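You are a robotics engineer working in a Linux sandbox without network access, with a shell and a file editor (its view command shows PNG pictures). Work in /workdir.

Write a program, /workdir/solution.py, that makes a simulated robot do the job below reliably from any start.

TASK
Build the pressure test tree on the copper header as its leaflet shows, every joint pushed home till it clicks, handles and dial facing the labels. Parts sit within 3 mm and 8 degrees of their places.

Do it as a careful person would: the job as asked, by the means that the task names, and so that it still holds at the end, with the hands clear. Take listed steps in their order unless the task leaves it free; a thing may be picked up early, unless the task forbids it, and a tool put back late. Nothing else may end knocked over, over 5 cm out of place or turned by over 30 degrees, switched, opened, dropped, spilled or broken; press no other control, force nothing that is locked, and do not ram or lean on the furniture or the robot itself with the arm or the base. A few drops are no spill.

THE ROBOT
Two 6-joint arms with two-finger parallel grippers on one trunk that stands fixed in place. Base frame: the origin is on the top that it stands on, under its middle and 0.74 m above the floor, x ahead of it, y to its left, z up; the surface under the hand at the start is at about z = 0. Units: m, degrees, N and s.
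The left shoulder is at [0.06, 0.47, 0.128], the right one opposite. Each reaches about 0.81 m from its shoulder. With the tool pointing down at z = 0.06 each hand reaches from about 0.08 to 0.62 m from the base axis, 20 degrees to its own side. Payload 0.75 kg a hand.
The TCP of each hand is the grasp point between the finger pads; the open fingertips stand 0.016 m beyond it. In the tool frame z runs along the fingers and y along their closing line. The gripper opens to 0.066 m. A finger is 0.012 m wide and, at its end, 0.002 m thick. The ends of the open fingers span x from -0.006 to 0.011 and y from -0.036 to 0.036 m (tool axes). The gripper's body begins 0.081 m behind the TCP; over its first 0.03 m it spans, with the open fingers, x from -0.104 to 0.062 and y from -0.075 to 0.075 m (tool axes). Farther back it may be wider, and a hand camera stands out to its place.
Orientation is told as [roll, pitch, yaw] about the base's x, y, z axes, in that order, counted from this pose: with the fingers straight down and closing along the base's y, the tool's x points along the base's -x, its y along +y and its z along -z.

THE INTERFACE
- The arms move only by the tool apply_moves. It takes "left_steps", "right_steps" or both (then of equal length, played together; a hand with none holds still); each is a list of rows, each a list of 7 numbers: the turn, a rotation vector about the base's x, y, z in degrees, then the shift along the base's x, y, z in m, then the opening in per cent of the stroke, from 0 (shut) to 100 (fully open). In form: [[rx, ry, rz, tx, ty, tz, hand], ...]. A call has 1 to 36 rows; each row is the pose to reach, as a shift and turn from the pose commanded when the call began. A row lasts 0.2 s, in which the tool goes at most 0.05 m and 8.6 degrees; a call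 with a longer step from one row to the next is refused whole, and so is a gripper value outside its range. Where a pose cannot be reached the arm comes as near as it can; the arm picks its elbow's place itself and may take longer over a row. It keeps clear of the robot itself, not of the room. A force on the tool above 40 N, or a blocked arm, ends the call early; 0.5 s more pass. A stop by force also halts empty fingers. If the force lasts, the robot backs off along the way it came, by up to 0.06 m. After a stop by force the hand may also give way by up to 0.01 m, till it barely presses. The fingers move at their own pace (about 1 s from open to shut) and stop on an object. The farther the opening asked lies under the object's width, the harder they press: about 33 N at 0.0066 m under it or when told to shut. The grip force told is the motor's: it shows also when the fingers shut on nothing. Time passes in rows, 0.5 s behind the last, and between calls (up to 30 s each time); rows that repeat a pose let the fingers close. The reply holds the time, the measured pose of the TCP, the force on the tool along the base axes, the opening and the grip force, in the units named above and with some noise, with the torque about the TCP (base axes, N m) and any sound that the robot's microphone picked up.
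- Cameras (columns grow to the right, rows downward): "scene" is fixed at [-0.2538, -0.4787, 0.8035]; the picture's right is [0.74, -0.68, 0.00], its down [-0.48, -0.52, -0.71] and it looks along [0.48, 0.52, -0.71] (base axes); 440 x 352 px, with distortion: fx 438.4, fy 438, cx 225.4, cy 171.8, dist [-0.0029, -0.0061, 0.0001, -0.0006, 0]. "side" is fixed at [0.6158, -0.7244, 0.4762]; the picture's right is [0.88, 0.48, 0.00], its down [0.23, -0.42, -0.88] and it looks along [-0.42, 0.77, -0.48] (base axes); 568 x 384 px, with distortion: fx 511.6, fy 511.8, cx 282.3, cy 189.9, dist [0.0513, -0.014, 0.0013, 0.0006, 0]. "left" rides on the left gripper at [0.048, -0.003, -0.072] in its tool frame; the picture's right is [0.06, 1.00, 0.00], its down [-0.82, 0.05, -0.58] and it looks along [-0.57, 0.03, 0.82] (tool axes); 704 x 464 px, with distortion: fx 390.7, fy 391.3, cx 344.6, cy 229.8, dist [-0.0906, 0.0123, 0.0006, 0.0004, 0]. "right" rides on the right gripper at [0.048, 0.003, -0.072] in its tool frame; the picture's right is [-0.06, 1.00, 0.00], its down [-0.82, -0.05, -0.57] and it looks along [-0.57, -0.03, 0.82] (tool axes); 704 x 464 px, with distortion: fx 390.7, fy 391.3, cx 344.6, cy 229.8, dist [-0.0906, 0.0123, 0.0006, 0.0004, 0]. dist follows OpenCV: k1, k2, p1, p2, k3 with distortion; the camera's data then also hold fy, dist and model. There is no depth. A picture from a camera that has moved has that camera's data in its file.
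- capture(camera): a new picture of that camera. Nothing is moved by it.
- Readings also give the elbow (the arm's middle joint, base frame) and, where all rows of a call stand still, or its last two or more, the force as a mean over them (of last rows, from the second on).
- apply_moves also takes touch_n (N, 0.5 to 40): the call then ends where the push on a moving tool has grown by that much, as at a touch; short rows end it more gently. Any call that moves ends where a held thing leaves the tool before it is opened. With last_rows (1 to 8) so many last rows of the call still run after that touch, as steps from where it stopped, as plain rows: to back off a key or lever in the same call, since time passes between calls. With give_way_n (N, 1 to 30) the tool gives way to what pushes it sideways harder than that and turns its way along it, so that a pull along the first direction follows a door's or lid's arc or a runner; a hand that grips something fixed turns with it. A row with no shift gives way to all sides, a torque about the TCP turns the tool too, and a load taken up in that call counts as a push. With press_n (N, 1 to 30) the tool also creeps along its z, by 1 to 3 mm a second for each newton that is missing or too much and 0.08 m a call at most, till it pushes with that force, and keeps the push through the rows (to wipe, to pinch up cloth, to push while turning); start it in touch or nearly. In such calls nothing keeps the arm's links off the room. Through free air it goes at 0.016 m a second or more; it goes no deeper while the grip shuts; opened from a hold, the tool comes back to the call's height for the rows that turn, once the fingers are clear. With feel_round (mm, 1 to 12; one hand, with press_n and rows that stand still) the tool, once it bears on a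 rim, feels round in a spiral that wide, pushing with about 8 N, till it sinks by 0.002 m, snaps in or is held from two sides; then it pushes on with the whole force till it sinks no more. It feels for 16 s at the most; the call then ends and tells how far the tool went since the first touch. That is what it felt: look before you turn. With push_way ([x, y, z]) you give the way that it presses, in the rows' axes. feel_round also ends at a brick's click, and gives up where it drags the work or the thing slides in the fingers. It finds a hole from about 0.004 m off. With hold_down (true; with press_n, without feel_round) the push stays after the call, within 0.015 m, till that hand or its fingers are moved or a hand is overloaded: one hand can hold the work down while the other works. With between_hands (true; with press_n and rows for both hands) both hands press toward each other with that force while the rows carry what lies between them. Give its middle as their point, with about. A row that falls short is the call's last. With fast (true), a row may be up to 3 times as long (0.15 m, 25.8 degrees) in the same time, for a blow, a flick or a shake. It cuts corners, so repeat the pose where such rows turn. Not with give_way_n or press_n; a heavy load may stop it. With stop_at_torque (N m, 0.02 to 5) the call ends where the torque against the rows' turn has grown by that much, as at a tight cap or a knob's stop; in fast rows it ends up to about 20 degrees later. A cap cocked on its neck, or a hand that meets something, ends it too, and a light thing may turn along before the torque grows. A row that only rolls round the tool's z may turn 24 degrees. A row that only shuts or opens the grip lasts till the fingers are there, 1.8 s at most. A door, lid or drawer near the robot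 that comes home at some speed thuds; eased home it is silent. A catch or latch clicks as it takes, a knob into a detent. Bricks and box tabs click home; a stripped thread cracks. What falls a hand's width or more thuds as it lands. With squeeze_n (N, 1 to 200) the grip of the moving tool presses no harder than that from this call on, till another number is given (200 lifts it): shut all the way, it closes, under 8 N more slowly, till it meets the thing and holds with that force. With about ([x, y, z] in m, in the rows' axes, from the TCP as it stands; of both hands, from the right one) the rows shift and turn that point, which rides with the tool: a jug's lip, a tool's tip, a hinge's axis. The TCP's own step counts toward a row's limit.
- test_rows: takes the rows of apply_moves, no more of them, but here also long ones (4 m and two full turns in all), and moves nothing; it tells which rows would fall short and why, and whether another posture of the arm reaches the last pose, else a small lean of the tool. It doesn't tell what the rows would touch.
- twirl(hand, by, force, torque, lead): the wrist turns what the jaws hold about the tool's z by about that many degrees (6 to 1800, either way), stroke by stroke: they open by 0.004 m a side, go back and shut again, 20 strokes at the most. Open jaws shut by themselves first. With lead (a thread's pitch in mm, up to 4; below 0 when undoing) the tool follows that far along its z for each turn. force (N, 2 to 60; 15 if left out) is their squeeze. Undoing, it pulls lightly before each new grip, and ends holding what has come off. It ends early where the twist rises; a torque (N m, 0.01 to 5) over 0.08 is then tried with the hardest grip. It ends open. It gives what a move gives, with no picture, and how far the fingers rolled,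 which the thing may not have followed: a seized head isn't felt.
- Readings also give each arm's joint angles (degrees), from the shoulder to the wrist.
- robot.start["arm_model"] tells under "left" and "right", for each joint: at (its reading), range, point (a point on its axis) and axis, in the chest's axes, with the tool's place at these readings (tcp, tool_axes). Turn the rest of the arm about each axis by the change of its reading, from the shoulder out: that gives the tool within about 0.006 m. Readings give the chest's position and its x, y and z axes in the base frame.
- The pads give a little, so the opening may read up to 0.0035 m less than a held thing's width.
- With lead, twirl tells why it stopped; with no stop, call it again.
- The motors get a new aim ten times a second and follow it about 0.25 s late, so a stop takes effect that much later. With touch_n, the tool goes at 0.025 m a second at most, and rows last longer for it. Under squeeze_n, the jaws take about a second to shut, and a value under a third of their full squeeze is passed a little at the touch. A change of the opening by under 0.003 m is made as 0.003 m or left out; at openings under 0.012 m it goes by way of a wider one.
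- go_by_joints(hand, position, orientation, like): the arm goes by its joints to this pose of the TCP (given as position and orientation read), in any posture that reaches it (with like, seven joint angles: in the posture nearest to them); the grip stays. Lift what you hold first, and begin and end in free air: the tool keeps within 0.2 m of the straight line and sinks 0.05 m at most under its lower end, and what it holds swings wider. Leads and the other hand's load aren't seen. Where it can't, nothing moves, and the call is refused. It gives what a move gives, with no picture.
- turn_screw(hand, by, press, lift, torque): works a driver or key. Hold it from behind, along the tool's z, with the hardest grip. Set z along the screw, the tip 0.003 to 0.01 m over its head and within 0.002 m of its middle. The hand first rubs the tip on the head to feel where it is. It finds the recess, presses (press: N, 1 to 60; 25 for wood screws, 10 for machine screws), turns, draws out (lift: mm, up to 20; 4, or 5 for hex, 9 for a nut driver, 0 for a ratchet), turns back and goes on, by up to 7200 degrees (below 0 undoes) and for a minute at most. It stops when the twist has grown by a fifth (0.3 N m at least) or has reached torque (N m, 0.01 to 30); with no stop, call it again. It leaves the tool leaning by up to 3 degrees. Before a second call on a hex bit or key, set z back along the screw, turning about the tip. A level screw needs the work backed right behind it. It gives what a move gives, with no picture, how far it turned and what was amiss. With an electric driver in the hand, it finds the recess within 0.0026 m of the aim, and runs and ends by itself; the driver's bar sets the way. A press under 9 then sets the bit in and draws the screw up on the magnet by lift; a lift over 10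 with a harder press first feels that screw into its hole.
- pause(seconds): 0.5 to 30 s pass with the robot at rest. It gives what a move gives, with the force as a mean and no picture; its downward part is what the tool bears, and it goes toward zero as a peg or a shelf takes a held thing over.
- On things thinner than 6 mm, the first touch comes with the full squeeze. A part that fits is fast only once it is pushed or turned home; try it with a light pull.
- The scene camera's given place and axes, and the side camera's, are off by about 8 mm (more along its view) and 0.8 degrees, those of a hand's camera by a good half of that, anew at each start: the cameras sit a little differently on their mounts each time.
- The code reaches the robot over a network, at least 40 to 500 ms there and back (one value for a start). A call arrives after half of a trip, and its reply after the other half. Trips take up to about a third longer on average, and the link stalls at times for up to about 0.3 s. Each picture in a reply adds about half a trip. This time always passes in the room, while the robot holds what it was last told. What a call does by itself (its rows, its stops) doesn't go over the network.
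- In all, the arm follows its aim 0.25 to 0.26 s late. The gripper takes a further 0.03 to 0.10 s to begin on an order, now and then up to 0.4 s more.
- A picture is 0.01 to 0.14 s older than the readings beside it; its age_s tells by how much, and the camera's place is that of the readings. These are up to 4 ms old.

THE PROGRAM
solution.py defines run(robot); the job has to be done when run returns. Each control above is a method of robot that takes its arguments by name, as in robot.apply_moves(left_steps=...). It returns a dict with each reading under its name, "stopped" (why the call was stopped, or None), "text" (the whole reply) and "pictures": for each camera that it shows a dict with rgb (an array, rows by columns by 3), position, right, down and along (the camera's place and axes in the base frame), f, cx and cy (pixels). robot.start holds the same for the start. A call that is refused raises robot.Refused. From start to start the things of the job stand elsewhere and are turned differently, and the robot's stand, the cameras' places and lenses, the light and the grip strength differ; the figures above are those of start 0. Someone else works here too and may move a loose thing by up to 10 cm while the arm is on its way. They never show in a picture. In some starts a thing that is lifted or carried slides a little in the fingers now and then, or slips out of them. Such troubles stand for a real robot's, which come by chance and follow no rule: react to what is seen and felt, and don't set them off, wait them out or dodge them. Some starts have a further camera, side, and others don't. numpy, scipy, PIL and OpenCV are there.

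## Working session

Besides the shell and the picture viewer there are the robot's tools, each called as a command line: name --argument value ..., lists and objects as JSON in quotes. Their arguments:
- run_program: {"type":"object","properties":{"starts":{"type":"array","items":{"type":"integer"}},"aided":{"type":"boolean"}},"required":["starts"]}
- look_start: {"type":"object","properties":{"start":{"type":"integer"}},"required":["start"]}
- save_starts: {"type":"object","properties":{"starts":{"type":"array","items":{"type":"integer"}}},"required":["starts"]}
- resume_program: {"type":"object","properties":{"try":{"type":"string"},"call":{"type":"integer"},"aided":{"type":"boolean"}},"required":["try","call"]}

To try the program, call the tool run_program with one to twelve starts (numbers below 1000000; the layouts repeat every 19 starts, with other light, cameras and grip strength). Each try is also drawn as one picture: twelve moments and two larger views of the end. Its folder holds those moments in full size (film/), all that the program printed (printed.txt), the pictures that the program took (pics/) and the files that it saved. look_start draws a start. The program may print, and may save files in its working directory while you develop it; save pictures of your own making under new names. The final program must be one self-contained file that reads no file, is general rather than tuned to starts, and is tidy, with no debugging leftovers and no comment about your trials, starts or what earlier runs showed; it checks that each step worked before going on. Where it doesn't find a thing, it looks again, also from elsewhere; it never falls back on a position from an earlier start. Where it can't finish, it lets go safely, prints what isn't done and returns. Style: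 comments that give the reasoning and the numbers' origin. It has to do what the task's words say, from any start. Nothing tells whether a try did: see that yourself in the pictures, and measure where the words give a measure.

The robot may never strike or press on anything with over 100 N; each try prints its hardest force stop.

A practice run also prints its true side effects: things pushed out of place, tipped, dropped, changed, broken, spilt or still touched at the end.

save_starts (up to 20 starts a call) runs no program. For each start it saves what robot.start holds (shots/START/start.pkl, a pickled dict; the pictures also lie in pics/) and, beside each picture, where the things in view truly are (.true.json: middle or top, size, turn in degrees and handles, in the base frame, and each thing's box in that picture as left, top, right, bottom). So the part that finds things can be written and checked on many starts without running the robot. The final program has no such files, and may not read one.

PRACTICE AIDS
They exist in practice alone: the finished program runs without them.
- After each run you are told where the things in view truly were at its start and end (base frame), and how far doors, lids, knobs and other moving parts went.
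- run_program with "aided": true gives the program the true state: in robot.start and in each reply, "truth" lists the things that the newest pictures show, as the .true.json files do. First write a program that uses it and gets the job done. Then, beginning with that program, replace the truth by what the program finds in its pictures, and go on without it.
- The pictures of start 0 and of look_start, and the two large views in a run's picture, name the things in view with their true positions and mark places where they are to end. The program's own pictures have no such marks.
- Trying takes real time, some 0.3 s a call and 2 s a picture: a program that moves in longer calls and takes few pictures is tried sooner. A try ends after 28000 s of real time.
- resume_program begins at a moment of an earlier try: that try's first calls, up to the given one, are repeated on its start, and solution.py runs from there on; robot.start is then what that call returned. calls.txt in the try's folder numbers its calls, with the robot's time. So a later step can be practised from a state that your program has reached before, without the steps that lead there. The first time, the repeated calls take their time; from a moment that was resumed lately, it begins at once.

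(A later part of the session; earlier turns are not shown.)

```bash
cd /workdir; cat dev/src/10_base.py dev/src/20_shapes.py dev/src/25_parts.py
```

```text
"""Builds the pressure test tree on the copper header, in the order of its leaflet.

The arms read their own pose some degrees wrong, so the program first calibrates them on the header with the hand
cameras. It finds things by fitting the outlines of measured models to the pictures. Each part is then picked up,
measured in the hand, set loosely into its socket, turned to face the labels, and pushed home from above.

Poses are 4 x 4 matrices, in metres and radians; most functions also take whole stacks of them.
"""
from functools import cached_property, lru_cache
from itertools import islice, product

import cv2
import numpy as np
from scipy.optimize import least_squares
from scipy.spatial import ConvexHull
from scipy.spatial.transform import Rotation

MM = 1e-3
DEG = np.pi / 180
X, Y, Z = 0, 1, 2
inv, norm = np.linalg.inv, np.linalg.norm


# ------------------------------------------------------------------------------------------------------------ poses

def shift(x=0.0, y=0.0, z=0.0):
    offset = np.stack(np.broadcast_arrays(x, y, z), -1)
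    pose = np.tile(np.eye(4), offset.shape[:-1] + (1, 1))
    pose[..., :3, 3] = offset
    return pose


def turn(axis, angle):
    i, j = (axis + 1) % 3, (axis + 2) % 3
    pose = np.tile(np.eye(4), np.shape(angle) + (1, 1))
    pose[..., i, i] = pose[..., j, j] = np.cos(angle)
    pose[..., j, i] = np.sin(angle)
    pose[..., i, j] = -np.sin(angle)
    return pose


def carry(pose, points):
    """The points (n x 3) of a frame, in the frame's parent."""
    return np.asarray(points) @ np.swapaxes(pose[..., :3, :3], -1, -2) + pose[..., None, :3, 3]


def rotvec(matrix):
    return Rotation.from_matrix(matrix[..., :3, :3].reshape(-1, 3, 3)).as_rotvec().reshape(matrix.shape[:-2] + (3,))


def nudge(pose, twist):
    """The pose moved by a small turn and shift (six numbers) in its own axes."""
    step = shift(*twist[3:])
    step[:3, :3] = Rotation.from_rotvec(twist[:3]).as_matrix()
    return pose @ step


def gap(a, b):
    """The twist that nudges a to b."""
    step = inv(a) @ b
    return np.concatenate([rotvec(step), step[..., :3, 3]], -1)


def travel(a, b):
    """The turn and shift from a to b in the base's axes, which is how rows are told."""
    return np.concatenate([rotvec(b @ inv(a)), b[..., :3, 3] - a[..., :3, 3]], -1)


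def wrap(angle):
    return (angle + np.pi) % (2 * np.pi) - np.pi


def grid(*axes):
    """All combinations of the values, as one flat array for each axis."""
    return [a.ravel() for a in np.meshgrid(*axes, indexing="ij")]


def around(step):
    return np.arange(-180, 180, step) * DEG


FINGERS_DOWN = np.diag([-1.0, 1.0, -1.0, 1.0])      # the tool at orientation [0, 0, 0]


def pointing(heading, lean, flip=0):
    """A tool that leans from straight down toward the heading; flipped, its camera is on the upper side."""
    return turn(Z, heading) @ turn(Y, -np.asarray(lean)) @ FINGERS_DOWN @ turn(Z, np.pi * np.asarray(flip))


# ------------------------------------------------------------------------------------------------------- kinematics

# Link lengths and joint ranges are those of arm_model. Its third joint is fixed and left out here, and the left
# arm counts three joints the other way round.
HANDS = ("left", "right")
SHOULDER = {"left": shift(0.06, 0.47, 0.128), "right": shift(0.06, -0.47, 0.128)}
SENSE = {"left": np.array([-1, 1, 1, -1, 1, -1]), "right": np.ones(6)}
UPPER_ARM, CRANK, FOREARM, HAND = np.hypot(0.05955, 0.3), np.arctan2(0.05955, 0.3), 0.3, 0.1997
# The elbow and the wrist are also kept from being straight, where small moves of the tool swing the joints widely.
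JOINT_RANGE = np.array([[-175, -104, 24, -175, 12, -175], [175, 70, 178, 175, 126, 175]]) * DEG


def forward(hand, joints):
    """The tool's pose and the elbow's place."""
    q = np.moveaxis(joints * SENSE[hand], -1, 0)
    elbow = SHOULDER[hand] @ turn(Z, q[0]) @ turn(Y, q[1] + CRANK) @ shift(z=UPPER_ARM)
    wrist = elbow @ turn(Y, q[2] - CRANK) @ shift(z=FOREARM)
    return wrist @ turn(Z, q[3]) @ turn(Y, q[4]) @ turn(Z, q[5]) @ shift(z=HAND), elbow[..., :3, 3]


def backward(hand, tool):
    """The joints for a tool pose, elbow up. Out of reach, the elbow comes out straight and so out of range."""
    wrist = tool[..., :3, 3] - HAND * tool[..., :3, Z] - SHOULDER[hand][:3, 3]
    x, y, z = np.moveaxis(wrist, -1, 0)
    bend = np.arccos(np.clip((x * x + y * y + z * z - UPPER_ARM ** 2 - FOREARM ** 2)
                             / (2 * UPPER_ARM * FOREARM), -1, 1))
    waist = np.arctan2(y, x)
    lean = np.arctan2(np.hypot(x, y), z) - np.arctan2(FOREARM * np.sin(bend), UPPER_ARM + FOREARM * np.cos(bend))
    rest = turn(Y, -lean - bend) @ turn(Z, -waist) @ tool
    return np.stack([waist, lean - CRANK, bend + CRANK, np.arctan2(rest[..., 1, 2], rest[..., 0, 2]),
                     np.arccos(np.clip(rest[..., 2, 2], -1, 1)),
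                     np.arctan2(rest[..., 2, 1], -rest[..., 2, 0])], -1) * SENSE[hand]


# ----------------------------------------------------------------------------------------------------------- shapes

WOOD, BRASS, COPPER, RED, BLUE, WHITE, GREEN, BLACK, BORE = range(9)
COLLET, STEEL = WOOD, WHITE                         # the cameras cannot tell these apart
ALONG_X, ALONG_Y = turn(Y, np.pi / 2), turn(X, -np.pi / 2)


class Shape:
    """A rigid thing made of turned pieces and convex blocks, given in mm. It serves for outlines and clearances."""

    def __init__(self, step=1.5):
        self.step = step * MM                       # spacing of the points along edges
        self.lathes, self.hulls, self.points, self.tangents = [], [], [], []

    def lathe(self, profile, axis=np.eye(4), at=(0, 0, 0)):
        """profile: rows of radius, height and the material from there to the next row."""
        corners = np.array([row[:2] for row in profile]) * MM
        frame = shift(*np.multiply(at, MM)) @ axis
        self.lathes.append((frame, corners, np.array([row[2] for row in profile[:-1]])))
        for r, z in corners[corners[:, 0] > 0]:
            t = np.linspace(0, 2 * np.pi, int(2 * np.pi * r / self.step), endpoint=False)
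            self.points.append(carry(frame, np.c_[r * np.cos(t), r * np.sin(t), z + 0 * t]))
            self.tangents.append(np.c_[-np.sin(t), np.cos(t), 0 * t] @ frame[:3, :3].T)
        return self

    def hull(self, corners, material):
        corners = np.array(corners) * MM
        hull = ConvexHull(corners)
        self.hulls.append((np.unique(hull.equations.round(7), axis=0), material, corners))
        for i, neighbours in enumerate(hull.neighbors):
            for k, j in enumerate(neighbours):
                if j > i and hull.equations[i, :3] @ hull.equations[j, :3] < 0.9999:
                    points, tangents = self.line(*corners[np.delete(hull.simplices[i], k)])
                    self.points.append(points)
                    self.tangents.append(tangents)
        return self

    def box(self, xs, ys, zs, material):
        return self.hull(list(product(xs, ys, zs)), material)

    def hexagon(self, flats, heights, material):
        r = flats / np.sqrt(3)
        return self.hull([(r * np.sin(a), r * np.cos(a), z) for a in around(60) for z in heights], material)

    def line(self, a, b):
        n = int(norm(b - a) / self.step + 0.3)
        return a + np.outer((np.arange(n) + 0.5) / max(n, 1), b - a), np.tile((b - a) / norm(b - a), (n, 1))

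    @cached_property
    def bounds(self):
        points = np.concatenate(self.points)
        return np.array(list(product(*zip(points.min(0), points.max(0)))))

    @cached_property
    def skin(self):
        """Points of its edges, about 5 mm apart."""
        points = np.concatenate(self.points)
        return points[np.unique(points // (5 * MM), axis=0, return_index=True)[1]]

    def edges(self, eye):
        """Points and tangents of all creases, and of the outlines that the turned pieces show to the eye."""
        points, tangents = list(self.points), list(self.tangents)
        for frame, corners, _ in self.lathes:
            x, y, z = (eye - frame[:3, 3]) @ frame[:3, :3]
            for (r0, z0), (r1, z1) in zip(corners[:-1], corners[1:]):
                if abs(z1 - z0) < 0.7 * self.step:
                    continue
                cosine = (r0 + (r1 - r0) * (z - z0) / (z1 - z0)) / (np.hypot(x, y) + 1e-9)
                for t in np.arctan2(y, x) + np.array([-1, 1]) * np.arccos(cosine) if abs(cosine) < 1 else ():
                    c, s = np.cos(t), np.sin(t)
                    line = self.line(*carry(frame, [[r0 * c, r0 * s, z0], [r1 * c, r1 * s, z1]]))
                    points.append(line[0])
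                    tangents.append(line[1])
        return np.concatenate(points), np.concatenate(tangents)

    def cast(self, eye, rays):
        """How far each unit ray from the eye goes before it meets the shape, and the material there."""
        depth, material = np.full(len(rays), np.inf), np.full(len(rays), WOOD)

        def passing(middle, radius):
            along = rays @ (middle - eye)
            return np.flatnonzero((norm(middle - eye) ** 2 - along ** 2 < radius ** 2) & (along > -radius))

        def meet(i, t, found):
            nearer = t < depth[i]
            depth[i[nearer]], material[i[nearer]] = t[nearer], np.broadcast_to(found, t.shape)[nearer]

        with np.errstate(all="ignore"):
            for frame, corners, materials in self.lathes:
                low, high = corners[:, 1].min(), corners[:, 1].max()
                i = passing(frame[:3] @ [0, 0, (low + high) / 2, 1], np.hypot(corners[:, 0].max(), (high - low) / 2))
                if not len(i):
                    continue
                e, d = (eye - frame[:3, 3]) @ frame[:3, :3], rays[i] @ frame[:3, :3]
                dd, de, ee, dz = (d[:, :2] ** 2).sum(1)[:, None], (d[:, :2] @ e[:2])[:, None], e[:2] @ e[:2], d[:, 2:]
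                (r0, z0), (r1, z1) = corners[:-1].T, corners[1:].T
                slope = (r1 - r0) / (z1 - z0)
                radius = r0 + slope * (e[2] - z0)
                a, b = dd - (slope * dz) ** 2, de - slope * dz * radius
                root = np.sqrt(b * b - a * (ee - radius ** 2))
                t = np.array([-b - root, -b + root]) / a
                cone = np.where(((e[2] + t * dz - z0) * (e[2] + t * dz - z1) <= 0) & (t > 0), t, np.inf).min(0)
                t = (z0 - e[2]) / dz
                rr = dd * t * t + 2 * de * t + ee
                ring = np.where(((rr - r0 ** 2) * (rr - r1 ** 2) <= 0) & (t > 0), t, np.inf)
                t = np.where(z0 == z1, ring, cone)
                meet(i, t.min(1), materials[t.argmin(1)])
            for planes, found, corners in self.hulls:
                i = passing(corners.mean(0), norm(corners - corners.mean(0), axis=1).max())
                slope = rays[i] @ planes[:, :3].T
                t = -(planes[:, :3] @ eye + planes[:, 3]) / slope
                enter, leave = np.where(slope < 0, t, -np.inf).max(1), np.where(slope > 0, t, np.inf).min(1)
                meet(i, np.where((enter <= leave) & (enter > 0), enter, np.inf), found)
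        return depth, material

    def distance(self, points):
        """A lower bound on each point's distance from the shape; negative inside it."""
        least = np.full(len(points), np.inf)
        for frame, corners, _ in self.lathes:
            x, y, z = ((points - frame[:3, 3]) @ frame[:3, :3]).T
            side = np.hypot(x, y) - corners[:, 0].max()
            end = np.maximum(z - corners[:, 1].max(), corners[:, 1].min() - z)
            least = np.minimum(least, np.where((side > 0) & (end > 0), np.hypot(side, end), np.maximum(side, end)))
        for planes, _, _ in self.hulls:
            least = np.minimum(least, (planes[:, :3] @ points.T + planes[:, 3:]).max(0))
        return least


# All sizes below were measured by fitting these outlines to close pictures from the calibrated hand cameras.

SOCKET_SPACING, SOCKET_TOP = 85.0, 67.1
SOCKET_SIDE = {RED: 1, BLUE: 0, WHITE: -1}          # HOT, COLD and RETURN along the header's y
LABEL_MIDDLE = (-48.0, 19.3)                        # x and z


def header_shape():
    """Its origin lies on the bench under the middle socket, and the labels are on its -x side."""
    shape = Shape(2.5).box((-66, 43), (-133, 133), (0, 19.1), WOOD)
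    for colour, side in SOCKET_SIDE.items():
        y = side * SOCKET_SPACING
        shape.box((-56.55, -39.45), (y - 26, y + 26), (18, LABEL_MIDDLE[1]), colour)
        shape.lathe([(12.9, 31.8, BRASS), (13.45, 41.8, BRASS), (13.45, 64.6, BRASS), (12, 64.6, COLLET),
                     (12, SOCKET_TOP, COLLET), (8.15, SOCKET_TOP, BORE), (8.15, 45, BORE), (0, 45)], at=(0, y, 0))
        shape.lathe([(11, -19.1, BRASS), (12.9, -19.1, BRASS), (12.9, 19.1, BRASS), (11, 19.1)], ALONG_Y, (0, y, 31.8))
    for s in (-1, 1):
        shape.lathe([(11, 19.1 * s, COPPER), (11, 37 * s, STEEL), (12.1, 37 * s, STEEL), (12.1, 47.8 * s, STEEL),
                     (11, 47.8 * s, COPPER), (11, 65.9 * s)], ALONG_Y, (0, 0, 31.8))
        shape.lathe([(11, 104.1 * s, COPPER), (11, 115.5 * s, COPPER), (12.3, 115.5 * s, COPPER),
                     (12.3, 130.1 * s, COPPER), (0, 130.1 * s)], ALONG_Y, (0, 0, 31.8))
    return shape


def strip_shape():
    shape = Shape(5).box((-100, 100), (-30, 30), (0, 11.7), WOOD)
    for x in (-70, 0, 70):
        shape.lathe([(7, 11.7, WOOD), (7, 28, WOOD), (0, 28)], at=(x, 0, 0))
    return shape


HEADER, PEG_STRIP = header_shape(), strip_shape()
PIPE_BLOCK = Shape(5).box((-100, 100), (-55, 55), (0, 19), WOOD)
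BLOCK_HOLES = shift(*grid([-70 * MM, 0, 70 * MM], [32.7 * MM, -32.7 * MM]))
LEAFLET_WIDTH, LEAFLET_TOP = 420, (179, 265)        # an easel: its face leans back from the origin to this x and z
LEAFLET = Shape(15).hull([(x, s * LEAFLET_WIDTH / 2, z) for x, z in ((0, 0), LEAFLET_TOP, (193, 0)) for s in (-1, 1)],
                         WHITE)
TRUNK = Shape(10).lathe([(45, 0, BLACK), (45, 60, BLACK), (0, 60)]).lathe([(20, 60, BLACK), (20, 800)])
for at in (60, 470, 0), (60, -470, 0):              # the arms' feet
    TRUNK.lathe([(105, 0, BLACK), (105, 12, BLACK), (0, 12)], at=at).lathe([(62, 12, BLACK), (62, 85, BLACK), (0, 85)], at=at)


# A part's z runs up its axis from its lower end, and its handle or dial faces -x, as on the finished tree.

def pipe_shape(colour):
    return Shape().lathe([(6, 0, colour), (7.95, 0, colour), (7.95, 72, colour), (6, 72, colour), (6, 0)])


def valve_shape(colour):
    shape = Shape().lathe([(15.1, 28.2, BRASS), (15.1, 41.8)]).lathe([(4.9, -14, BRASS), (4.9, -20.4)], ALONG_X,
                                                                     (0, 0, 35))
    for s in (-1, 1):
        shape.lathe([(15.1, 35 + 6.8 * s, BRASS), (13.5, 35 + 13.7 * s)])
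        shape.lathe([(0, 35 + 13 * s, BORE), (8.3, 35 + 13 * s, BORE), (8.3, 35 + 35 * s, COLLET),
                     (12.2, 35 + 35 * s, COLLET), (12.2, 35 + 31.3 * s, BRASS), (13.5, 35 + 31.3 * s, BRASS),
                     (13.5, 35 + 13.7 * s)])
    bevelled = np.array([3.75, 20.8, 6.8]) - 1.4 * (1 - np.eye(3))
    return shape.hull([(-24.15, 0, 35) + corner * signs for corner in bevelled for signs in product((-1, 1), repeat=3)],
                      colour)


def spigot(material):
    return Shape().lathe([(0, 0, material), (7, 0, material), (7.95, 1, material), (7.95, 30.2)])


def arrestor_shape():
    return spigot(COPPER).lathe([(7.95, 30.2, COPPER), (13.05, 39, COPPER), (13.05, 51.5, BLACK),
                                 (13.05, 80.3, COPPER), (13.05, 92.5, COPPER), (10, 98, COPPER), (0, 98)])


def gauge_shape():
    return spigot(BRASS).hexagon(17.8, (30.2, 41.5), BRASS).lathe(
        [(0, 11, BLACK), (25, 11, BLACK), (25, -11, WHITE), (0, -11)], ALONG_X, (0, 0, 66))


def nipple_shape():
    return spigot(BRASS).hexagon(22.2, (30.2, 45.8), BRASS).lathe(
        [(4, 45.8, BRASS), (4, 58.3, GREEN), (4.85, 58.3, GREEN), (4.85, 69, GREEN), (0, 69)])


@lru_cache(maxsize=None)
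def finger_shape(opening_mm):
    """The fingers as their own camera sees them, in the tool's axes. They taper, and their tips meet first."""
    shape = Shape(1)
    for s in (-1, 1):
        inner = opening_mm / 2
        tip = product((-0.9, 9), (s * inner, s * (inner + 1.9)), (16,))
        root = product((-29.4, 24.4), (s * (inner + 7.8), s * (inner + 36)), (-62,))
        shape.hull([*tip, *root], BLACK)
        shape.lathe([(0, s * (inner + 7.8), BLACK), (9.5, s * (inner + 7.8), BLACK), (9.5, s * (inner + 30), BLACK),
                     (0, s * (inner + 30))], ALONG_Y, (19, 0, -50))
    return shape


# ------------------------------------------------------------------------------------------------------------ parts

# Heights over the bench, in mm, at which the joints of a finished stack open: each part goes 20 mm deep.
JOINT_DEPTH = 20.0
PIPE_TOP = SOCKET_TOP - JOINT_DEPTH + 72
VALVE_TOP = PIPE_TOP - JOINT_DEPTH + 70
PLAY = 1.7 * MM                                     # a part that has not clicked yet rests this much higher


def lying(height, middle, rolls=(0,), rise=0):
    """Poses on the bench, about the middle of the part; unrolled, its -x side is up."""
    return [shift(z=height * MM) @ turn(Y, (90 - rise) * DEG) @ turn(Z, roll * DEG) @ shift(z=-middle * MM)
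            for roll in rolls]


def on_axis(low, high):
    return np.outer(np.linspace(low, high, 8), [0, 0, MM])


def ring(axis, radius, height):
    return (shift(z=height) @ turn(axis, around(45)))[:, :3] @ [0, radius, 0, 1] * MM


class Kind:
    """What parts of one sort share.

    holds: where the fingers can take it: height on its axis, width there (mm), dislike, and perhaps the only headings.
    rests: how it can lie about.   keyed: it must face the labels.   reversible: its two ends are alike.
    probes: points in it that show a material (None: its own colour) from any side, or that must not.
    """

    def __init__(self, length, middle, mouth, holds, rests, probes, keyed=False, reversible=False):
        self.length, self.middle, self.mouth = length * MM, middle * MM, mouth * MM
        self.holds, self.rests, self.probes, self.keyed, self.reversible = holds, rests, probes, keyed, reversible


STANDING = [np.eye(4)]
FACES, RIM = np.array([-90, 90]) * DEG, np.array([0, 180]) * DEG
PIPE = Kind(72, 36, SOCKET_TOP, [(54, 15.9, 0), (42, 15.9, 0.2)], [STANDING, lying(8, 36)],
            [(None, on_axis(24, 62), True), (None, on_axis(80, 90), False), (None, ring(Z, 19, 45), False)],
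            reversible=True)
VALVE = Kind(70, 35, PIPE_TOP, [(35, 30.2, 0), (54, 27, 0.1), (60, 27, 0.3), (13, 27, 0.4)],
             [STANDING, lying(15, 35, (-72, -50, -25, 0, 25, 50, 72))],
             [(None, np.linspace((-24, -17, 35), (-24, 17, 35), 8) * MM, True), (BRASS, on_axis(8, 22), True),
              (BRASS, on_axis(48, 62), True)], keyed=True, reversible=True)
ARRESTOR = Kind(98, 60, VALVE_TOP, [(52, 26.1, 0), (67, 26.1, 0.1), (82, 26.1, 0.5), (12, 15.9, 2)], [lying(13, 60)],
                [(BLACK, on_axis(55, 77), True), (COPPER, on_axis(4, 46), True), (COPPER, on_axis(85, 94), True)])
GAUGE = Kind(92, 66, VALVE_TOP, [(66, 51, 0, RIM), (68, 22, 0, FACES), (34, 19, 0.6, RIM), (12, 15.9, 2)], [lying(11, 66, [180]), lying(11, 66)],
             [(BRASS, on_axis(3, 33), True), (BRASS, on_axis(-14, -8), False),
              ((BLACK, WHITE), ring(X, 18, 66), True)], keyed=True)
NIPPLE = Kind(69, 38, VALVE_TOP, [(38, 24, 0), (12, 15.9, 2), (63, 9.7, 2)], [lying(11, 38, rise=6)],
              [(GREEN, on_axis(60, 67), True), (BRASS, on_axis(3, 28), True), (BRASS, on_axis(32, 54), True)])


class Part:
    def __init__(self, name, kind, shape, stack):
        self.name, self.kind, self.shape, self.stack = name, kind, shape, stack
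        self.pose = None                            # None while it is not known where it is
        self.last_seen = None
        self.seated = self.home = False
        self.probes = [(np.ravel(stack if materials is None else materials), *rest) for materials, *rest in kind.probes]

    def middle(self, pose=None):
        return (self.pose if pose is None else pose)[..., :3, :] @ [0, 0, self.kind.middle, 1]

    def ends_up(self, pose):
        """The pose, and for a part whose ends are alike also the one that tells the other end as its upper."""
        return [pose, pose @ shift(z=self.kind.length) @ turn(X, np.pi)][:1 + self.kind.reversible]

    def alike(self, a, b):
        same_side = (a[..., :3, X] @ b[:3, X] > 0.7) | (not self.kind.keyed)
        return (norm(self.middle(a) - self.middle(b), axis=-1) < 12 * MM) & (abs(a[..., :3, Z] @ b[:3, Z]) > 0.85) & same_side


def parts_in_order():
    """The leaflet's steps: pipes, valves of the same colours, arrestor on HOT, gauge on COLD, nipple on RETURN."""
    colours = {"red": RED, "blue": BLUE, "white": WHITE}
    return [*(Part(f"{name} pipe", PIPE, pipe_shape(colour), colour) for name, colour in colours.items()),
            *(Part(f"{name} valve", VALVE, valve_shape(colour), colour) for name, colour in colours.items()),
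            Part("arrestor", ARRESTOR, arrestor_shape(), RED), Part("gauge", GAUGE, gauge_shape(), BLUE),
            Part("nipple", NIPPLE, nipple_shape(), WHITE)]
```

```bash
cd /workdir; cat dev/src/30_vision.py dev/src/40_arm.py
```

```text
# ----------------------------------------------------------------------------------------------------------- vision

# Each material's tone beside the bench's, which takes out a camera's cast and exposure: mean and spread, measured
# on pixels inside fitted outlines, with the spreads widened by about a quarter.
COLOURS = np.array([
    [[0.05, -0.02, 0.00], [0.16, 0.05, 0.30]],      # WOOD
    [[0.95, -0.41, -0.22], [0.32, 0.13, 0.25]],     # BRASS
    [[0.90, 0.16, -0.15], [0.28, 0.08, 0.22]],      # COPPER
    [[0.90, 0.93, 0.00], [0.33, 0.28, 0.30]],       # RED
    [[-1.35, 0.03, -0.22], [0.40, 0.14, 0.38]],     # BLUE
    [[-0.40, 0.00, 0.05], [0.13, 0.05, 0.32]],      # WHITE
    [[-0.62, -1.20, -0.27], [0.25, 0.25, 0.30]],    # GREEN
    [[-0.30, 0.03, -1.15], [0.20, 0.06, 0.32]],     # BLACK
    [[1.00, -0.12, -1.00], [0.55, 0.30, 0.32]],     # BORE
], dtype="f4")
PLAIN_WOOD = np.array([0.62, -0.01, 5.13], dtype="f4")
ALIKE = np.eye(len(COLOURS), dtype=bool)            # pairs of materials with no edge to be seen between them
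ALIKE[BORE, [BLACK, BRASS, COPPER]] = ALIKE[[BLACK, BRASS, COPPER], BORE] = True


def tone(light):
    """Warmth, tint and brightness, as logarithms. Light that has bounced off wood changes the first, not the second."""
    red, green, blue = np.moveaxis(np.log(128 * light ** (1 / 2.2) + 6), -1, 0)
    return np.stack([red - blue, red - green + 0.75 * (blue - green), np.maximum(np.maximum(red, green), blue)], -1)


def cast(things, rays):
    """Depth, material and index of the first of the things (shape, pose in the camera) that each ray meets."""
    depth, material, who = np.full(len(rays), np.inf), np.full(len(rays), WOOD), np.full(len(rays), -1)
    for k, (shape, pose) in enumerate(things):
        t, found = shape.cast(-pose[:3, 3] @ pose[:3, :3], rays @ pose[:3, :3])
        nearer = t < depth
        depth[nearer], material[nearer], who[nearer] = t[nearer], found[nearer], k
    return depth, material, who


class Lens:
    def __init__(self, picture):
        self.size = np.array(picture["rgb"].shape[1::-1])
        self.focal = np.array([picture["f"], picture.get("fy", picture["f"])])
        self.centre = np.array([picture["cx"], picture["cy"]])
        self.distortion = np.array(picture.get("dist", np.zeros(5)), dtype=float)

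    def project(self, points):
        depth = np.maximum(points[..., 2], MM)
        x, y = points[..., 0] / depth, points[..., 1] / depth
        k1, k2, p1, p2, _ = self.distortion
        rr = np.minimum(x * x + y * y, 2)           # the polynomial folds back far outside the picture
        scale = 1 + k1 * rr + k2 * rr * rr
        return np.stack([x * scale + 2 * p1 * x * y + p2 * (rr + 2 * x * x),
                         y * scale + p1 * (rr + 2 * y * y) + 2 * p2 * x * y], -1) * self.focal + self.centre

    def rays(self, pixels):
        plane = (np.asarray(pixels, dtype=float) - self.centre) / self.focal
        plane = cv2.undistortPoints(plane.reshape(-1, 1, 2), np.eye(3), self.distortion).reshape(-1, 2)
        rays = np.c_[plane, np.ones(len(plane))]
        return rays / norm(rays, axis=1, keepdims=True)

    def shows(self, pixels, border=0):
        return ((pixels >= border) & (pixels < self.size - 1 - border)).all(-1)


class View:
    """A picture from a hand's camera, with the joint readings and the opening that belong to it."""

    def __init__(self, arm, picture, joints, opening):
        self.arm, self.lens, self.joints = arm, arm.lens, joints
        self.fingers = finger_shape(round(2 * opening / MM) / 2)
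        # Blur mixes light, not its gamma-coded value: only in linear light does a blurred edge stay in its place.
        self.light = cv2.GaussianBlur((picture["rgb"].astype("f4") / 128) ** 2.2, (0, 0), 0.7)
        tones = tone(self.light[::4, ::4]).reshape(-1, 3)
        wooden = (abs(tones - PLAIN_WOOD) < [0.3, 0.14, 0.9]).all(1)
        wood = np.median(tones[wooden], 0) if wooden.sum() > 200 else PLAIN_WOOD
        self.brightness = wood[2]
        arm.woods.append(wood)
        self.header = None                          # the header's pose in the camera, and how well that is known
        self.maps = None

    @cached_property
    def wood(self):
        """A camera's cast is the same in all its pictures, its exposure is not."""
        return np.r_[np.median(self.arm.woods, 0)[:2], self.brightness].astype("f4")

    @property
    def camera(self):
        return self.arm.tool_at(self.joints) @ self.arm.mount

    def staged(self, things):
        """The things in the camera's axes, and behind them in the list the fingers."""
        to_camera = inv(self.camera)
        return [(shape, to_camera @ pose) for shape, pose in things] + [(self.fingers, inv(self.arm.mount))]

    def shows(self, points, within=0.42):
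        """Whether points are near enough, in the picture and not behind the open fingers."""
        seen = carry(inv(self.camera), np.reshape(points, (-1, 3)))
        pixels = self.lens.project(seen)
        columns, rows = np.clip(pixels, 0, self.lens.size - 1).astype(int).T // 2
        shown = (seen[:, Z] > 0.04) & (norm(seen, axis=1) < within) & self.lens.shows(pixels, 20) & ~self.arm.blind[rows, columns]
        return shown.reshape(np.shape(points)[:-1])

    def sample(self, pixels):
        return cv2.remap(self.light, pixels.astype("f4"), None, cv2.INTER_LINEAR, borderMode=cv2.BORDER_REPLICATE)

    def chances(self, light):
        """How likely each material is for these colours. Heavy tails allow for glints and shadows."""
        off = ((tone(light) - self.wood)[..., None, :] - COLOURS[:, 0]) / COLOURS[:, 1]
        likelihood = (1 + (off * off).sum(-1) / 6) ** -4.5 / COLOURS[:, 1].prod(1)
        return likelihood / (likelihood.sum(-1, keepdims=True) + 0.02)

    def material_maps(self):
        """The chances for every second pixel, in 255ths, one map for each material."""
        if self.maps is None:
            self.maps = np.moveaxis(255 * self.chances(self.light[::2, ::2]), -1, 0).astype("u1", order="C")
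        return self.maps

    def hidden(self, things):
        """Which of every second pixel show the fingers or any of the things, bare wood aside."""
        rows, columns = np.mgrid[0:self.lens.size[1]:4, 0:self.lens.size[0]:4]
        material = cast(self.staged(things), self.lens.rays(np.c_[columns.ravel(), rows.ravel()]))[1]
        mask = cv2.dilate((material != WOOD).reshape(rows.shape).astype("u1"), np.ones((2, 2), "u1"))
        return cv2.resize(mask, tuple((self.lens.size + 1) // 2), interpolation=cv2.INTER_NEAREST) > 0

    def on_level(self, pixels, height):
        """Where the pixels' rays meet a level plane."""
        camera = self.camera
        rays = self.lens.rays(pixels) @ camera[:3, :3].T
        return camera[:3, 3] + rays * ((height - camera[2, 3]) / np.minimum(rays[:, 2], -1e-3))[:, None]

    def outline(self, staged):
        """Where the first staged thing shows an edge between materials that differ: its points, their pixels, the
        edge's normals in the picture, and the materials behind and before it."""
        shape, pose = staged[0]
        points, tangents = shape.edges(-pose[:3, 3] @ pose[:3, :3])
        seen = carry(pose, points)
        pixels = self.lens.project(seen)
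        along = (self.lens.project(seen + 1e-4 * tangents @ pose[:3, :3].T) - pixels) / 1e-4
        length, focal = norm(along, axis=1), self.lens.focal[0]
        keep = (seen[:, 2] > 0.02) & self.lens.shows(pixels, 6) & (length * seen[:, 2] > 0.25 * focal)
        points, pixels, distance = points[keep], pixels[keep], norm(seen[keep], axis=1)
        normals = along[keep, ::-1] * [-1, 1] / length[keep, None]
        if not len(points):
            return points, pixels, normals, np.zeros((2, 0), int)
        rays = self.lens.rays(np.concatenate([pixels + side * normals for side in (-1.6, 1.6, -0.25, 0.25)]))
        depth, material, who = (a.reshape(4, -1) for a in cast(staged, rays))
        # A quarter pixel inside its outline, a round piece of 13 mm radius is nearer by the root term.
        own = (who[2:] == 0) & (abs(depth[2:] - distance) < 2 * MM + np.sqrt(13 * MM * distance / focal))
        covered = (who[:2] != 0) & (depth[:2] < distance - 2 * MM)
        keep = (~ALIKE[material[0], material[1]] & (material[:2] == material[2:]).all(0)
                & own.any(0) & ~covered.any(0))
        return points[keep], pixels[keep], normals[keep], material[:2, keep]

    def edge_offsets(self, pixels, normals, materials, reach):
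        """How far along each normal the picture changes from the one material to the other, and how surely."""
        steps = np.arange(-reach - 3, reach + 4.0)
        across = pixels[:, None] + steps[:, None] * normals[:, None]
        sideways = (normals[:, ::-1] * [1, -1])[:, None]
        profile = sum(self.sample(across + side * sideways) for side in (-1.2, 0, 1.2)) / 3
        chances, each = self.chances(profile), np.arange(len(pixels))
        first = chances[each, :, materials[0]] - chances[each, :, materials[1]]
        change = np.maximum(first[:, :-6] + first[:, 1:-5] - first[:, 5:-1] - first[:, 6:], 0) / 4
        colour = profile[:, 5:-1] - profile[:, 1:-5]
        colour /= norm(colour, axis=2, keepdims=True) + 1e-6
        slope = (profile[:, 2:] - profile[:, :-2]) / 2
        before, here, after = ((slope[:, j:slope.shape[1] - 4 + j] * colour).sum(-1) for j in (1, 2, 3))
        peak = (here >= before) & (here > after) & (here > 0)
        offsets = steps[3:-3] + np.clip((before - after) / np.minimum(before - 2 * here + after, -1e-9) / 2, -0.5, 0.5)
        score = peak * change * here / (abs(here) + 0.05 * profile[:, 3:-3].max(-1) + 1e-3)
        best = (score * np.exp(-0.5 * (offsets / reach) ** 2)).argmax(1)
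        score = score[each, best]
        return offsets[each, best], np.minimum(score / 0.3, 1) * (score > 0.06)

    def colour_match(self, staged):
        """How well the picture shows the first staged thing's materials (0 to 1), and the share of it in sight."""
        shape, pose = staged[0]
        corners = self.lens.project(carry(pose, np.concatenate(shape.points)))
        low, high = corners.min(0), corners.max(0)
        step = max(1, np.sqrt(np.prod(high - low) / 1200))
        pixels = np.c_[tuple(grid(np.arange(low[0], high[0], step), np.arange(low[1], high[1], step)))]
        shown = self.lens.shows(pixels)
        if shown.sum() < 20:
            return 0.0, 0.0
        rays = self.lens.rays(pixels)
        _, material, who = cast(staged, rays)
        shown &= who == 0
        if shown.sum() < 20:
            return 0.0, 0.0
        chances, material = self.chances(self.sample(pixels[shown][None])[0]), material[shown]
        means = [chances[material == m, m].mean() for m in set(material) - {WOOD, BORE}
                 if (material == m).sum() >= 6]
        match = np.exp(np.log(np.add(means, 1e-3)).mean()) if means else 0.0
        return match, shown.sum() / np.isfinite(cast(staged[:1], rays)[0]).sum()


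def trust(pose, turns, shifts, height=0.0):
    """The weight of a guess of a pose, from its spreads about and along the parent's axes, at a height on its z."""
    to_parent = np.kron(np.eye(2), pose[:3, :3])
    to_parent[3:, :3] = pose[:3, :3] @ np.cross(np.eye(3), [0, 0, height]).T
    spread = np.r_[np.broadcast_to(turns, 3), np.broadcast_to(shifts, 3)]
    return to_parent.T @ (to_parent / spread[:, None] ** 2)


def fit_outline(views, shape, guess, weight, others=(), reaches=(10, 7, 5, 3, 3), staging=None):
    """Moves a shape from its guessed pose till its outline lies on the pictures' edges, sought ever nearer (pixels).

    Gives the pose, the weight that the pictures lend it, the share of the outline that was found, and its length.
    """
    pose, known, found = guess, np.zeros((6, 6)), np.zeros(0)
    for reach in reaches:
        marks = []
        for view in views:
            staged = staging(pose) if staging else view.staged([(shape, pose), *others])
            points, pixels, normals, materials = view.outline(staged)
            if len(points) >= 8:
                offsets, sure = view.edge_offsets(pixels, normals, materials, reach)
                aims = (pixels * normals).sum(1) + offsets
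                marks.append((view.lens, staged[0][1] @ inv(pose), points, normals, aims, sure))
        if not marks:
            return guess, np.zeros((6, 6)), 0.0, 0
        for scale in np.array([0.6, 0.4, 0.25, 0.2]) * reach:
            slopes, misses = [], []
            for lens, to_camera, points, normals, aims, _ in marks:
                probes = carry(to_camera @ pose, points + 1e-6 * np.eye(4, 3, -1)[:, None])
                across = (lens.project(probes) * normals).sum(-1)
                pull = (across[1:] - across[0]).T / 1e-6
                slopes.append(np.c_[np.cross(points, pull), pull])
                misses.append(aims - across[0])
            slopes, misses = np.concatenate(slopes), np.concatenate(misses)
            sure = np.concatenate([mark[-1] for mark in marks])
            # Neighbouring points err together, so each counts a quarter; far misses hardly count at all.
            counts = 0.25 * sure / (1 + (misses / scale) ** 2) ** 2 / max(1, scale) ** 2
            known = slopes.T @ (slopes * counts[:, None])
            pose = nudge(pose, np.linalg.solve(known + weight, slopes.T @ (counts * misses) - weight @ gap(guess, pose)))
        found = sure * (abs(misses) < 1.5)
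    return pose, known, found.mean(), len(found)


# ------------------------------------------------------------------------------------------------------------- arms

STROKE = 66 * MM
FINGERTIP = np.array([4, 0, 16]) * MM               # the middle of the shut fingers' end, in the tool's axes
STIFFNESS = np.array([45, 240, 180, 40, 55, 12])    # N m / rad of the joints, from the force read against deflection


class Stuck(Exception):
    """The job cannot go on."""


class Link:
    """The robot, its latest readings, and the sounds heard since they were last asked for."""

    def __init__(self, robot):
        self.robot, self.readings, self.sounds = robot, robot.start, ""

    def call(self, control, **arguments):
        self.readings = getattr(self.robot, control)(**arguments)
        self.sounds += f" {self.readings.get('heard') or ''}"
        return self.readings["stopped"]

    def clicked(self):
        sounds, self.sounds = self.sounds, ""
        return "snap" in sounds or "click" in sounds


def camera_pose(picture):
    pose = shift(*picture["position"])
    pose[:3, :3] = Rotation.from_matrix(np.transpose([picture[a] for a in ("right", "down", "along")])).as_matrix()
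    return pose


class Arm:
    """Joints are always told as they read. Tool poses are true ones: the calibrated offsets lie between the two."""

    def __init__(self, link, hand):
        self.link, self.hand = link, hand
        picture = link.readings["pictures"][hand]
        self.lens = Lens(picture)
        self.told_mount = self.mount = inv(self.read_pose) @ camera_pose(picture)
        self.offsets = np.zeros(6)
        self.asked_opening = self.opening
        self.woods = []                             # the bench's tone in each of its pictures

    def reading(self, name):
        return np.array(self.link.readings[f"{self.hand}_{name}"], dtype=float)

    @property
    def read_pose(self):
        pose = shift(*self.reading("position"))
        pose[:3, :3] = Rotation.from_euler("xyz", self.reading("orientation") * DEG).as_matrix()
        return pose @ FINGERS_DOWN

    @property
    def joints(self):
        return backward(self.hand, self.read_pose)

    @property
    def tool(self):
        return self.tool_at(self.joints)

    @property
    def opening(self):
        return float(self.reading("opening"))

    def tool_at(self, joints):
        return forward(self.hand, joints + self.offsets)[0]

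    def joints_for(self, tool):
        return backward(self.hand, tool) - self.offsets

    def look(self):
        picture = self.link.robot.capture(camera=self.hand)["pictures"][self.hand]
        return View(self, picture, backward(self.hand, camera_pose(picture) @ inv(self.told_mount)), self.opening)

    def play(self, steps, **options):
        """Plays turns and shifts as rows; tells why the call was stopped, if it was."""
        percent = float(np.clip(100 * self.asked_opening / STROKE, 0, 100))
        rows = [[*map(float, np.r_[step[:3] / DEG, step[3:]]), percent] for step in steps]
        return self.link.call("apply_moves", **{f"{self.hand}_steps": rows}, **options)

    def ramp(self, step, **options):
        """One straight step, in rows of 15 mm and 5 degrees at most, and a row in which the arm catches up."""
        n = min(2 + int(max(norm(step[:3]) / (5 * DEG), norm(step[3:]) / (15 * MM))), 35)
        return self.play(np.outer(np.r_[1:n + 1, n] / n, step), **options)

    def set_opening(self, opening):
        if opening != self.asked_opening or abs(self.opening - opening) > 3 * MM:
            self.asked_opening = opening
            self.play(np.zeros((1, 6)))

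    def way_to(self, tool):
        """Steps are counted from the pose read, not the one commanded: the arm's sag then drops out."""
        return travel(self.read_pose, forward(self.hand, self.joints_for(tool))[0])

    def follow(self, path, pace):
        """Runs along closely spaced joint values, in rows of at most pace (m) and 6 degrees."""
        poses = forward(self.hand, path)[0]
        steps = travel(poses[:-1], poses[1:])
        rows = np.r_[0, np.cumsum(np.max([norm(steps[:, :3], axis=1) / (6 * DEG), norm(steps[:, 3:], axis=1) / pace,
                                          abs(np.diff(path, axis=0)).max(1) / (9 * DEG)], 0))]
        marks = np.linspace(0, rows[-1], int(rows[-1]) + 2)
        poses = forward(self.hand, np.stack([np.interp(marks, rows, joint) for joint in path.T], 1))[0]
        for first in range(0, len(poses) - 1, 36):
            stopped = self.play(travel(poses[first], poses[first + 1:first + 37]))
            if stopped:
                return stopped
        return None

    def close_in(self, tool, way, stations, tries=5, watch=True):
        """Comes to a pose along a direction, by stops at these distances before it (mm), correcting at each.

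        The shoulder has 1.3 degrees of friction play, so the tool is never sent back the way it came. Each move also
        scatters by about 1 mm, so only part of a small sideways error is taken out at a time.
        """
        for distance in [*stations, *[0] * tries]:
            step = self.way_to(shift(*(-distance * MM * way)) @ tool)
            ahead = step[3:] @ way
            step[3:] -= ahead * way
            if distance == 0 and ahead < 1.2 * MM:
                return None
            if norm(step[3:]) < 3 * MM:
                step *= 0.7
            step[3:] += max(ahead, 0) * way
            stopped = self.ramp(step)
            if stopped:
                return stopped
            if watch and self.reading("wrist_force") @ way < -12:
                return "touch"
        return None

    def step_for(self, force, point):
        """The step of the command that lets the soft joints bear this force at a point without the tool moving."""
        joints = self.joints
        slopes = travel(forward(self.hand, joints)[0], forward(self.hand, joints + 1e-6 * np.eye(6))[0]) / 1e-6
        return -(slopes @ np.r_[np.cross(point - self.tool[:3, 3], force), force] / STIFFNESS) @ slopes

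    def push_down(self, point):
        """Pushes on a point, 3 N harder at each step, and tells whether it clicked.

        Pushed by a plain downward command, the soft arm also pushes sideways, and a joint then binds and takes twice
        the force. So each step is reckoned through the joints' stiffness, and takes out most of the sideways force.
        """
        total, clicked, log = np.zeros(6), self.link.clicked(), []
        start = self.tool
        for _ in range(30):
            force = self.reading("wrist_force")
            if clicked or force[Z] > 37:
                break
            step = self.step_for(np.r_[-0.6 * force[:2], 3], point)
            total += step
            stopped = self.play(np.outer([0.5, 1, 1], step))
            clicked = self.link.clicked()
            log.append([*self.reading("wrist_force").round(), round((self.tool - start)[Z, 3] / MM, 1)])
            if stopped:
                total[:] = 0                        # after a stop the command is back at the pose reached
                break
        note("pushed", clicked, np.array(log[::-1][::2][:7][::-1]).tolist(), travel(start, self.tool))
        self.ramp(-total)
        return clicked


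# ------------------------------------------------------------------------------------------------------- clearances

def box_points(xs, ys, zs, step=19):
    return np.c_[tuple(grid(*(np.linspace(*span, 2 + int(np.ptp(span) / step)) for span in (xs, ys, zs))))] * MM


# The gripper's body in the tool's axes, from pictures that the other hand took: rails, motor, the two cameras with
# their struts. Wrist and arm are balls.
BODY = np.concatenate([box_points((-22, 22), (-75, 75), (-104, -68), 23), box_points((-38, 30), (-22, 22), (-135, -84), 35),
                       box_points((-106, -58), (-21, 21), (-137, -92), 27), box_points((40, 62), (-11, 11), (-94, -72), 23),
                       np.array([[-115, -21, -124], [-115, 21, -124]]) * MM])
WRIST_RADIUS = 38 * MM


def finger_points(opening):
    z = np.array([16, 11, 5, -2, -10, -20, -32, -45, -60])[:, None, None, None]
    depth = 16 - z
    x = -0.9 - 0.365 * depth + np.array([0, 0.5, 1])[:, None, None] * (9.9 + 0.563 * depth + 7 * (z < -40))
    y = opening / MM / 2 + np.concatenate([0.1 * depth, np.minimum(1.9 + 0.43 * depth, 29)], -2)
    return np.stack(np.broadcast_arrays(x, y * np.array([-1, 1]), z), -1).reshape(-1, 3) * MM


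# Columns of a table of clearances, with the least that will do for a hand at work and what is ample. Fingers may
# nudge a loose part. The body keeps above all that may lie flat on the bench unseen.
TIPS_BENCH, TIPS_FIXED, TIPS_LOOSE, BODY_BENCH, BODY_THINGS, LOAD, SLACK = range(7)
LEAST = np.array([2 * MM, 1 * MM, -4 * MM, 38 * MM, 9 * MM, 6 * MM, 3 * DEG])
AMPLE = np.array([5 * MM, 7 * MM, 5 * MM, 55 * MM, 30 * MM, 20 * MM, 16 * DEG])


def slack(joints):
    return np.minimum(joints - JOINT_RANGE[0], JOINT_RANGE[1] - joints).min(-1)


def clearances(arm, joints, opening, things, load=None):
    """For each row of joints, how far fingers, body and load (points in the tool's axes) keep from the things.

    things: shape, pose, whether it is loose, and a margin to keep from it.
    """
    tool, elbow = forward(arm.hand, joints + arm.offsets)
    wrist = tool[:, :3, 3] - HAND * tool[:, :3, Z]
    balls = [wrist + 0.04 * tool[:, :3, Z], *(wrist + share * (elbow - wrist) for share in (0, 0.15, 0.3, 0.5, 0.75, 1))]
    groups = [(carry(tool, finger_points(opening)), 0, TIPS_FIXED, TIPS_BENCH), (carry(tool, BODY), 0, BODY_THINGS, BODY_BENCH),
              (np.stack(balls, 1), WRIST_RADIUS, BODY_THINGS, BODY_BENCH)]
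    if load is not None:
        groups.append((carry(tool, load), 0, LOAD, LOAD))
    table = np.ones((len(joints), len(LEAST)))
    table[:, SLACK] = slack(joints)
    for points, radius, column, bench in groups:
        table[:, bench] = np.minimum(table[:, bench], points[..., Z].min(1) - radius)
        low, high = points.min(1) - radius, points.max(1) + radius
        for shape, pose, loose, margin in things:
            bounds = carry(pose, shape.bounds)
            near = np.flatnonzero(((low < bounds.max(0) + margin + 0.035) & (high > bounds.min(0) - margin - 0.035)).all(1))
            if len(near):
                local = (points[near].reshape(-1, 3) - pose[:3, 3]) @ pose[:3, :3]
                distance = shape.distance(local).reshape(len(near), -1).min(1) - radius - margin
                into = TIPS_LOOSE if loose and column == TIPS_FIXED else column
                table[near, into] = np.minimum(table[near, into], distance)
    return table


def strain(table):
    """0 where all clearances are ample, 1 more for each that is at its least, and infinite beyond that."""
    want = np.maximum(AMPLE - table, 0) / (AMPLE - LEAST)
    return np.where((want > 1).any(-1), np.inf, (want ** 2).sum(-1))


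def find_path(arm, goal, things, load, random):
    """Closely spaced joint values from where the arm is to the goal, or None.

    The way is straight in the joints, or leads over stops at which the shoulder has lifted the arm, or over chance
    ones. It should widen its clearance from that of its two ends to 30 mm; failing that, keep what they have.
    """
    start, lift = arm.joints, np.eye(6)[1] * DEG
    ways = [[start - a * lift, goal - b * lift] for a, b in sorted(product((0, 7, 15, 28), repeat=2), key=sum)]
    ways += [[start - 7 * lift, np.clip((start + goal) / 2 - 15 * lift + random.normal(0, 25 * DEG, 6), *JOINT_RANGE),
              goal - 7 * lift] for _ in range(40)]
    best, best_room = None, -4 * MM
    for way in ways:
        stops = [start, *way, goal]
        path = np.concatenate([np.linspace(a, b, 2 + int(abs(b - a).max() / (1.5 * DEG))) for a, b in zip(stops, stops[1:])])
        table = clearances(arm, path, arm.opening, things, load)
        table[:, BODY_BENCH] -= 25 * MM
        room = table[:, :SLACK].min(1)
        gone = np.r_[0, np.cumsum(norm(np.diff(arm.tool_at(path)[:, :3, 3], axis=0), axis=1))]
        if (room > np.minimum(np.minimum(room[0] + 0.2 * gone, room[-1] + 0.2 * (gone[-1] - gone)), 30 * MM) - 3 * MM).all():
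            return path
        spare = room.min() - min(room[0], room[-1], 18 * MM)
        if spare > best_room:
            best, best_room = path, spare
    return best
```

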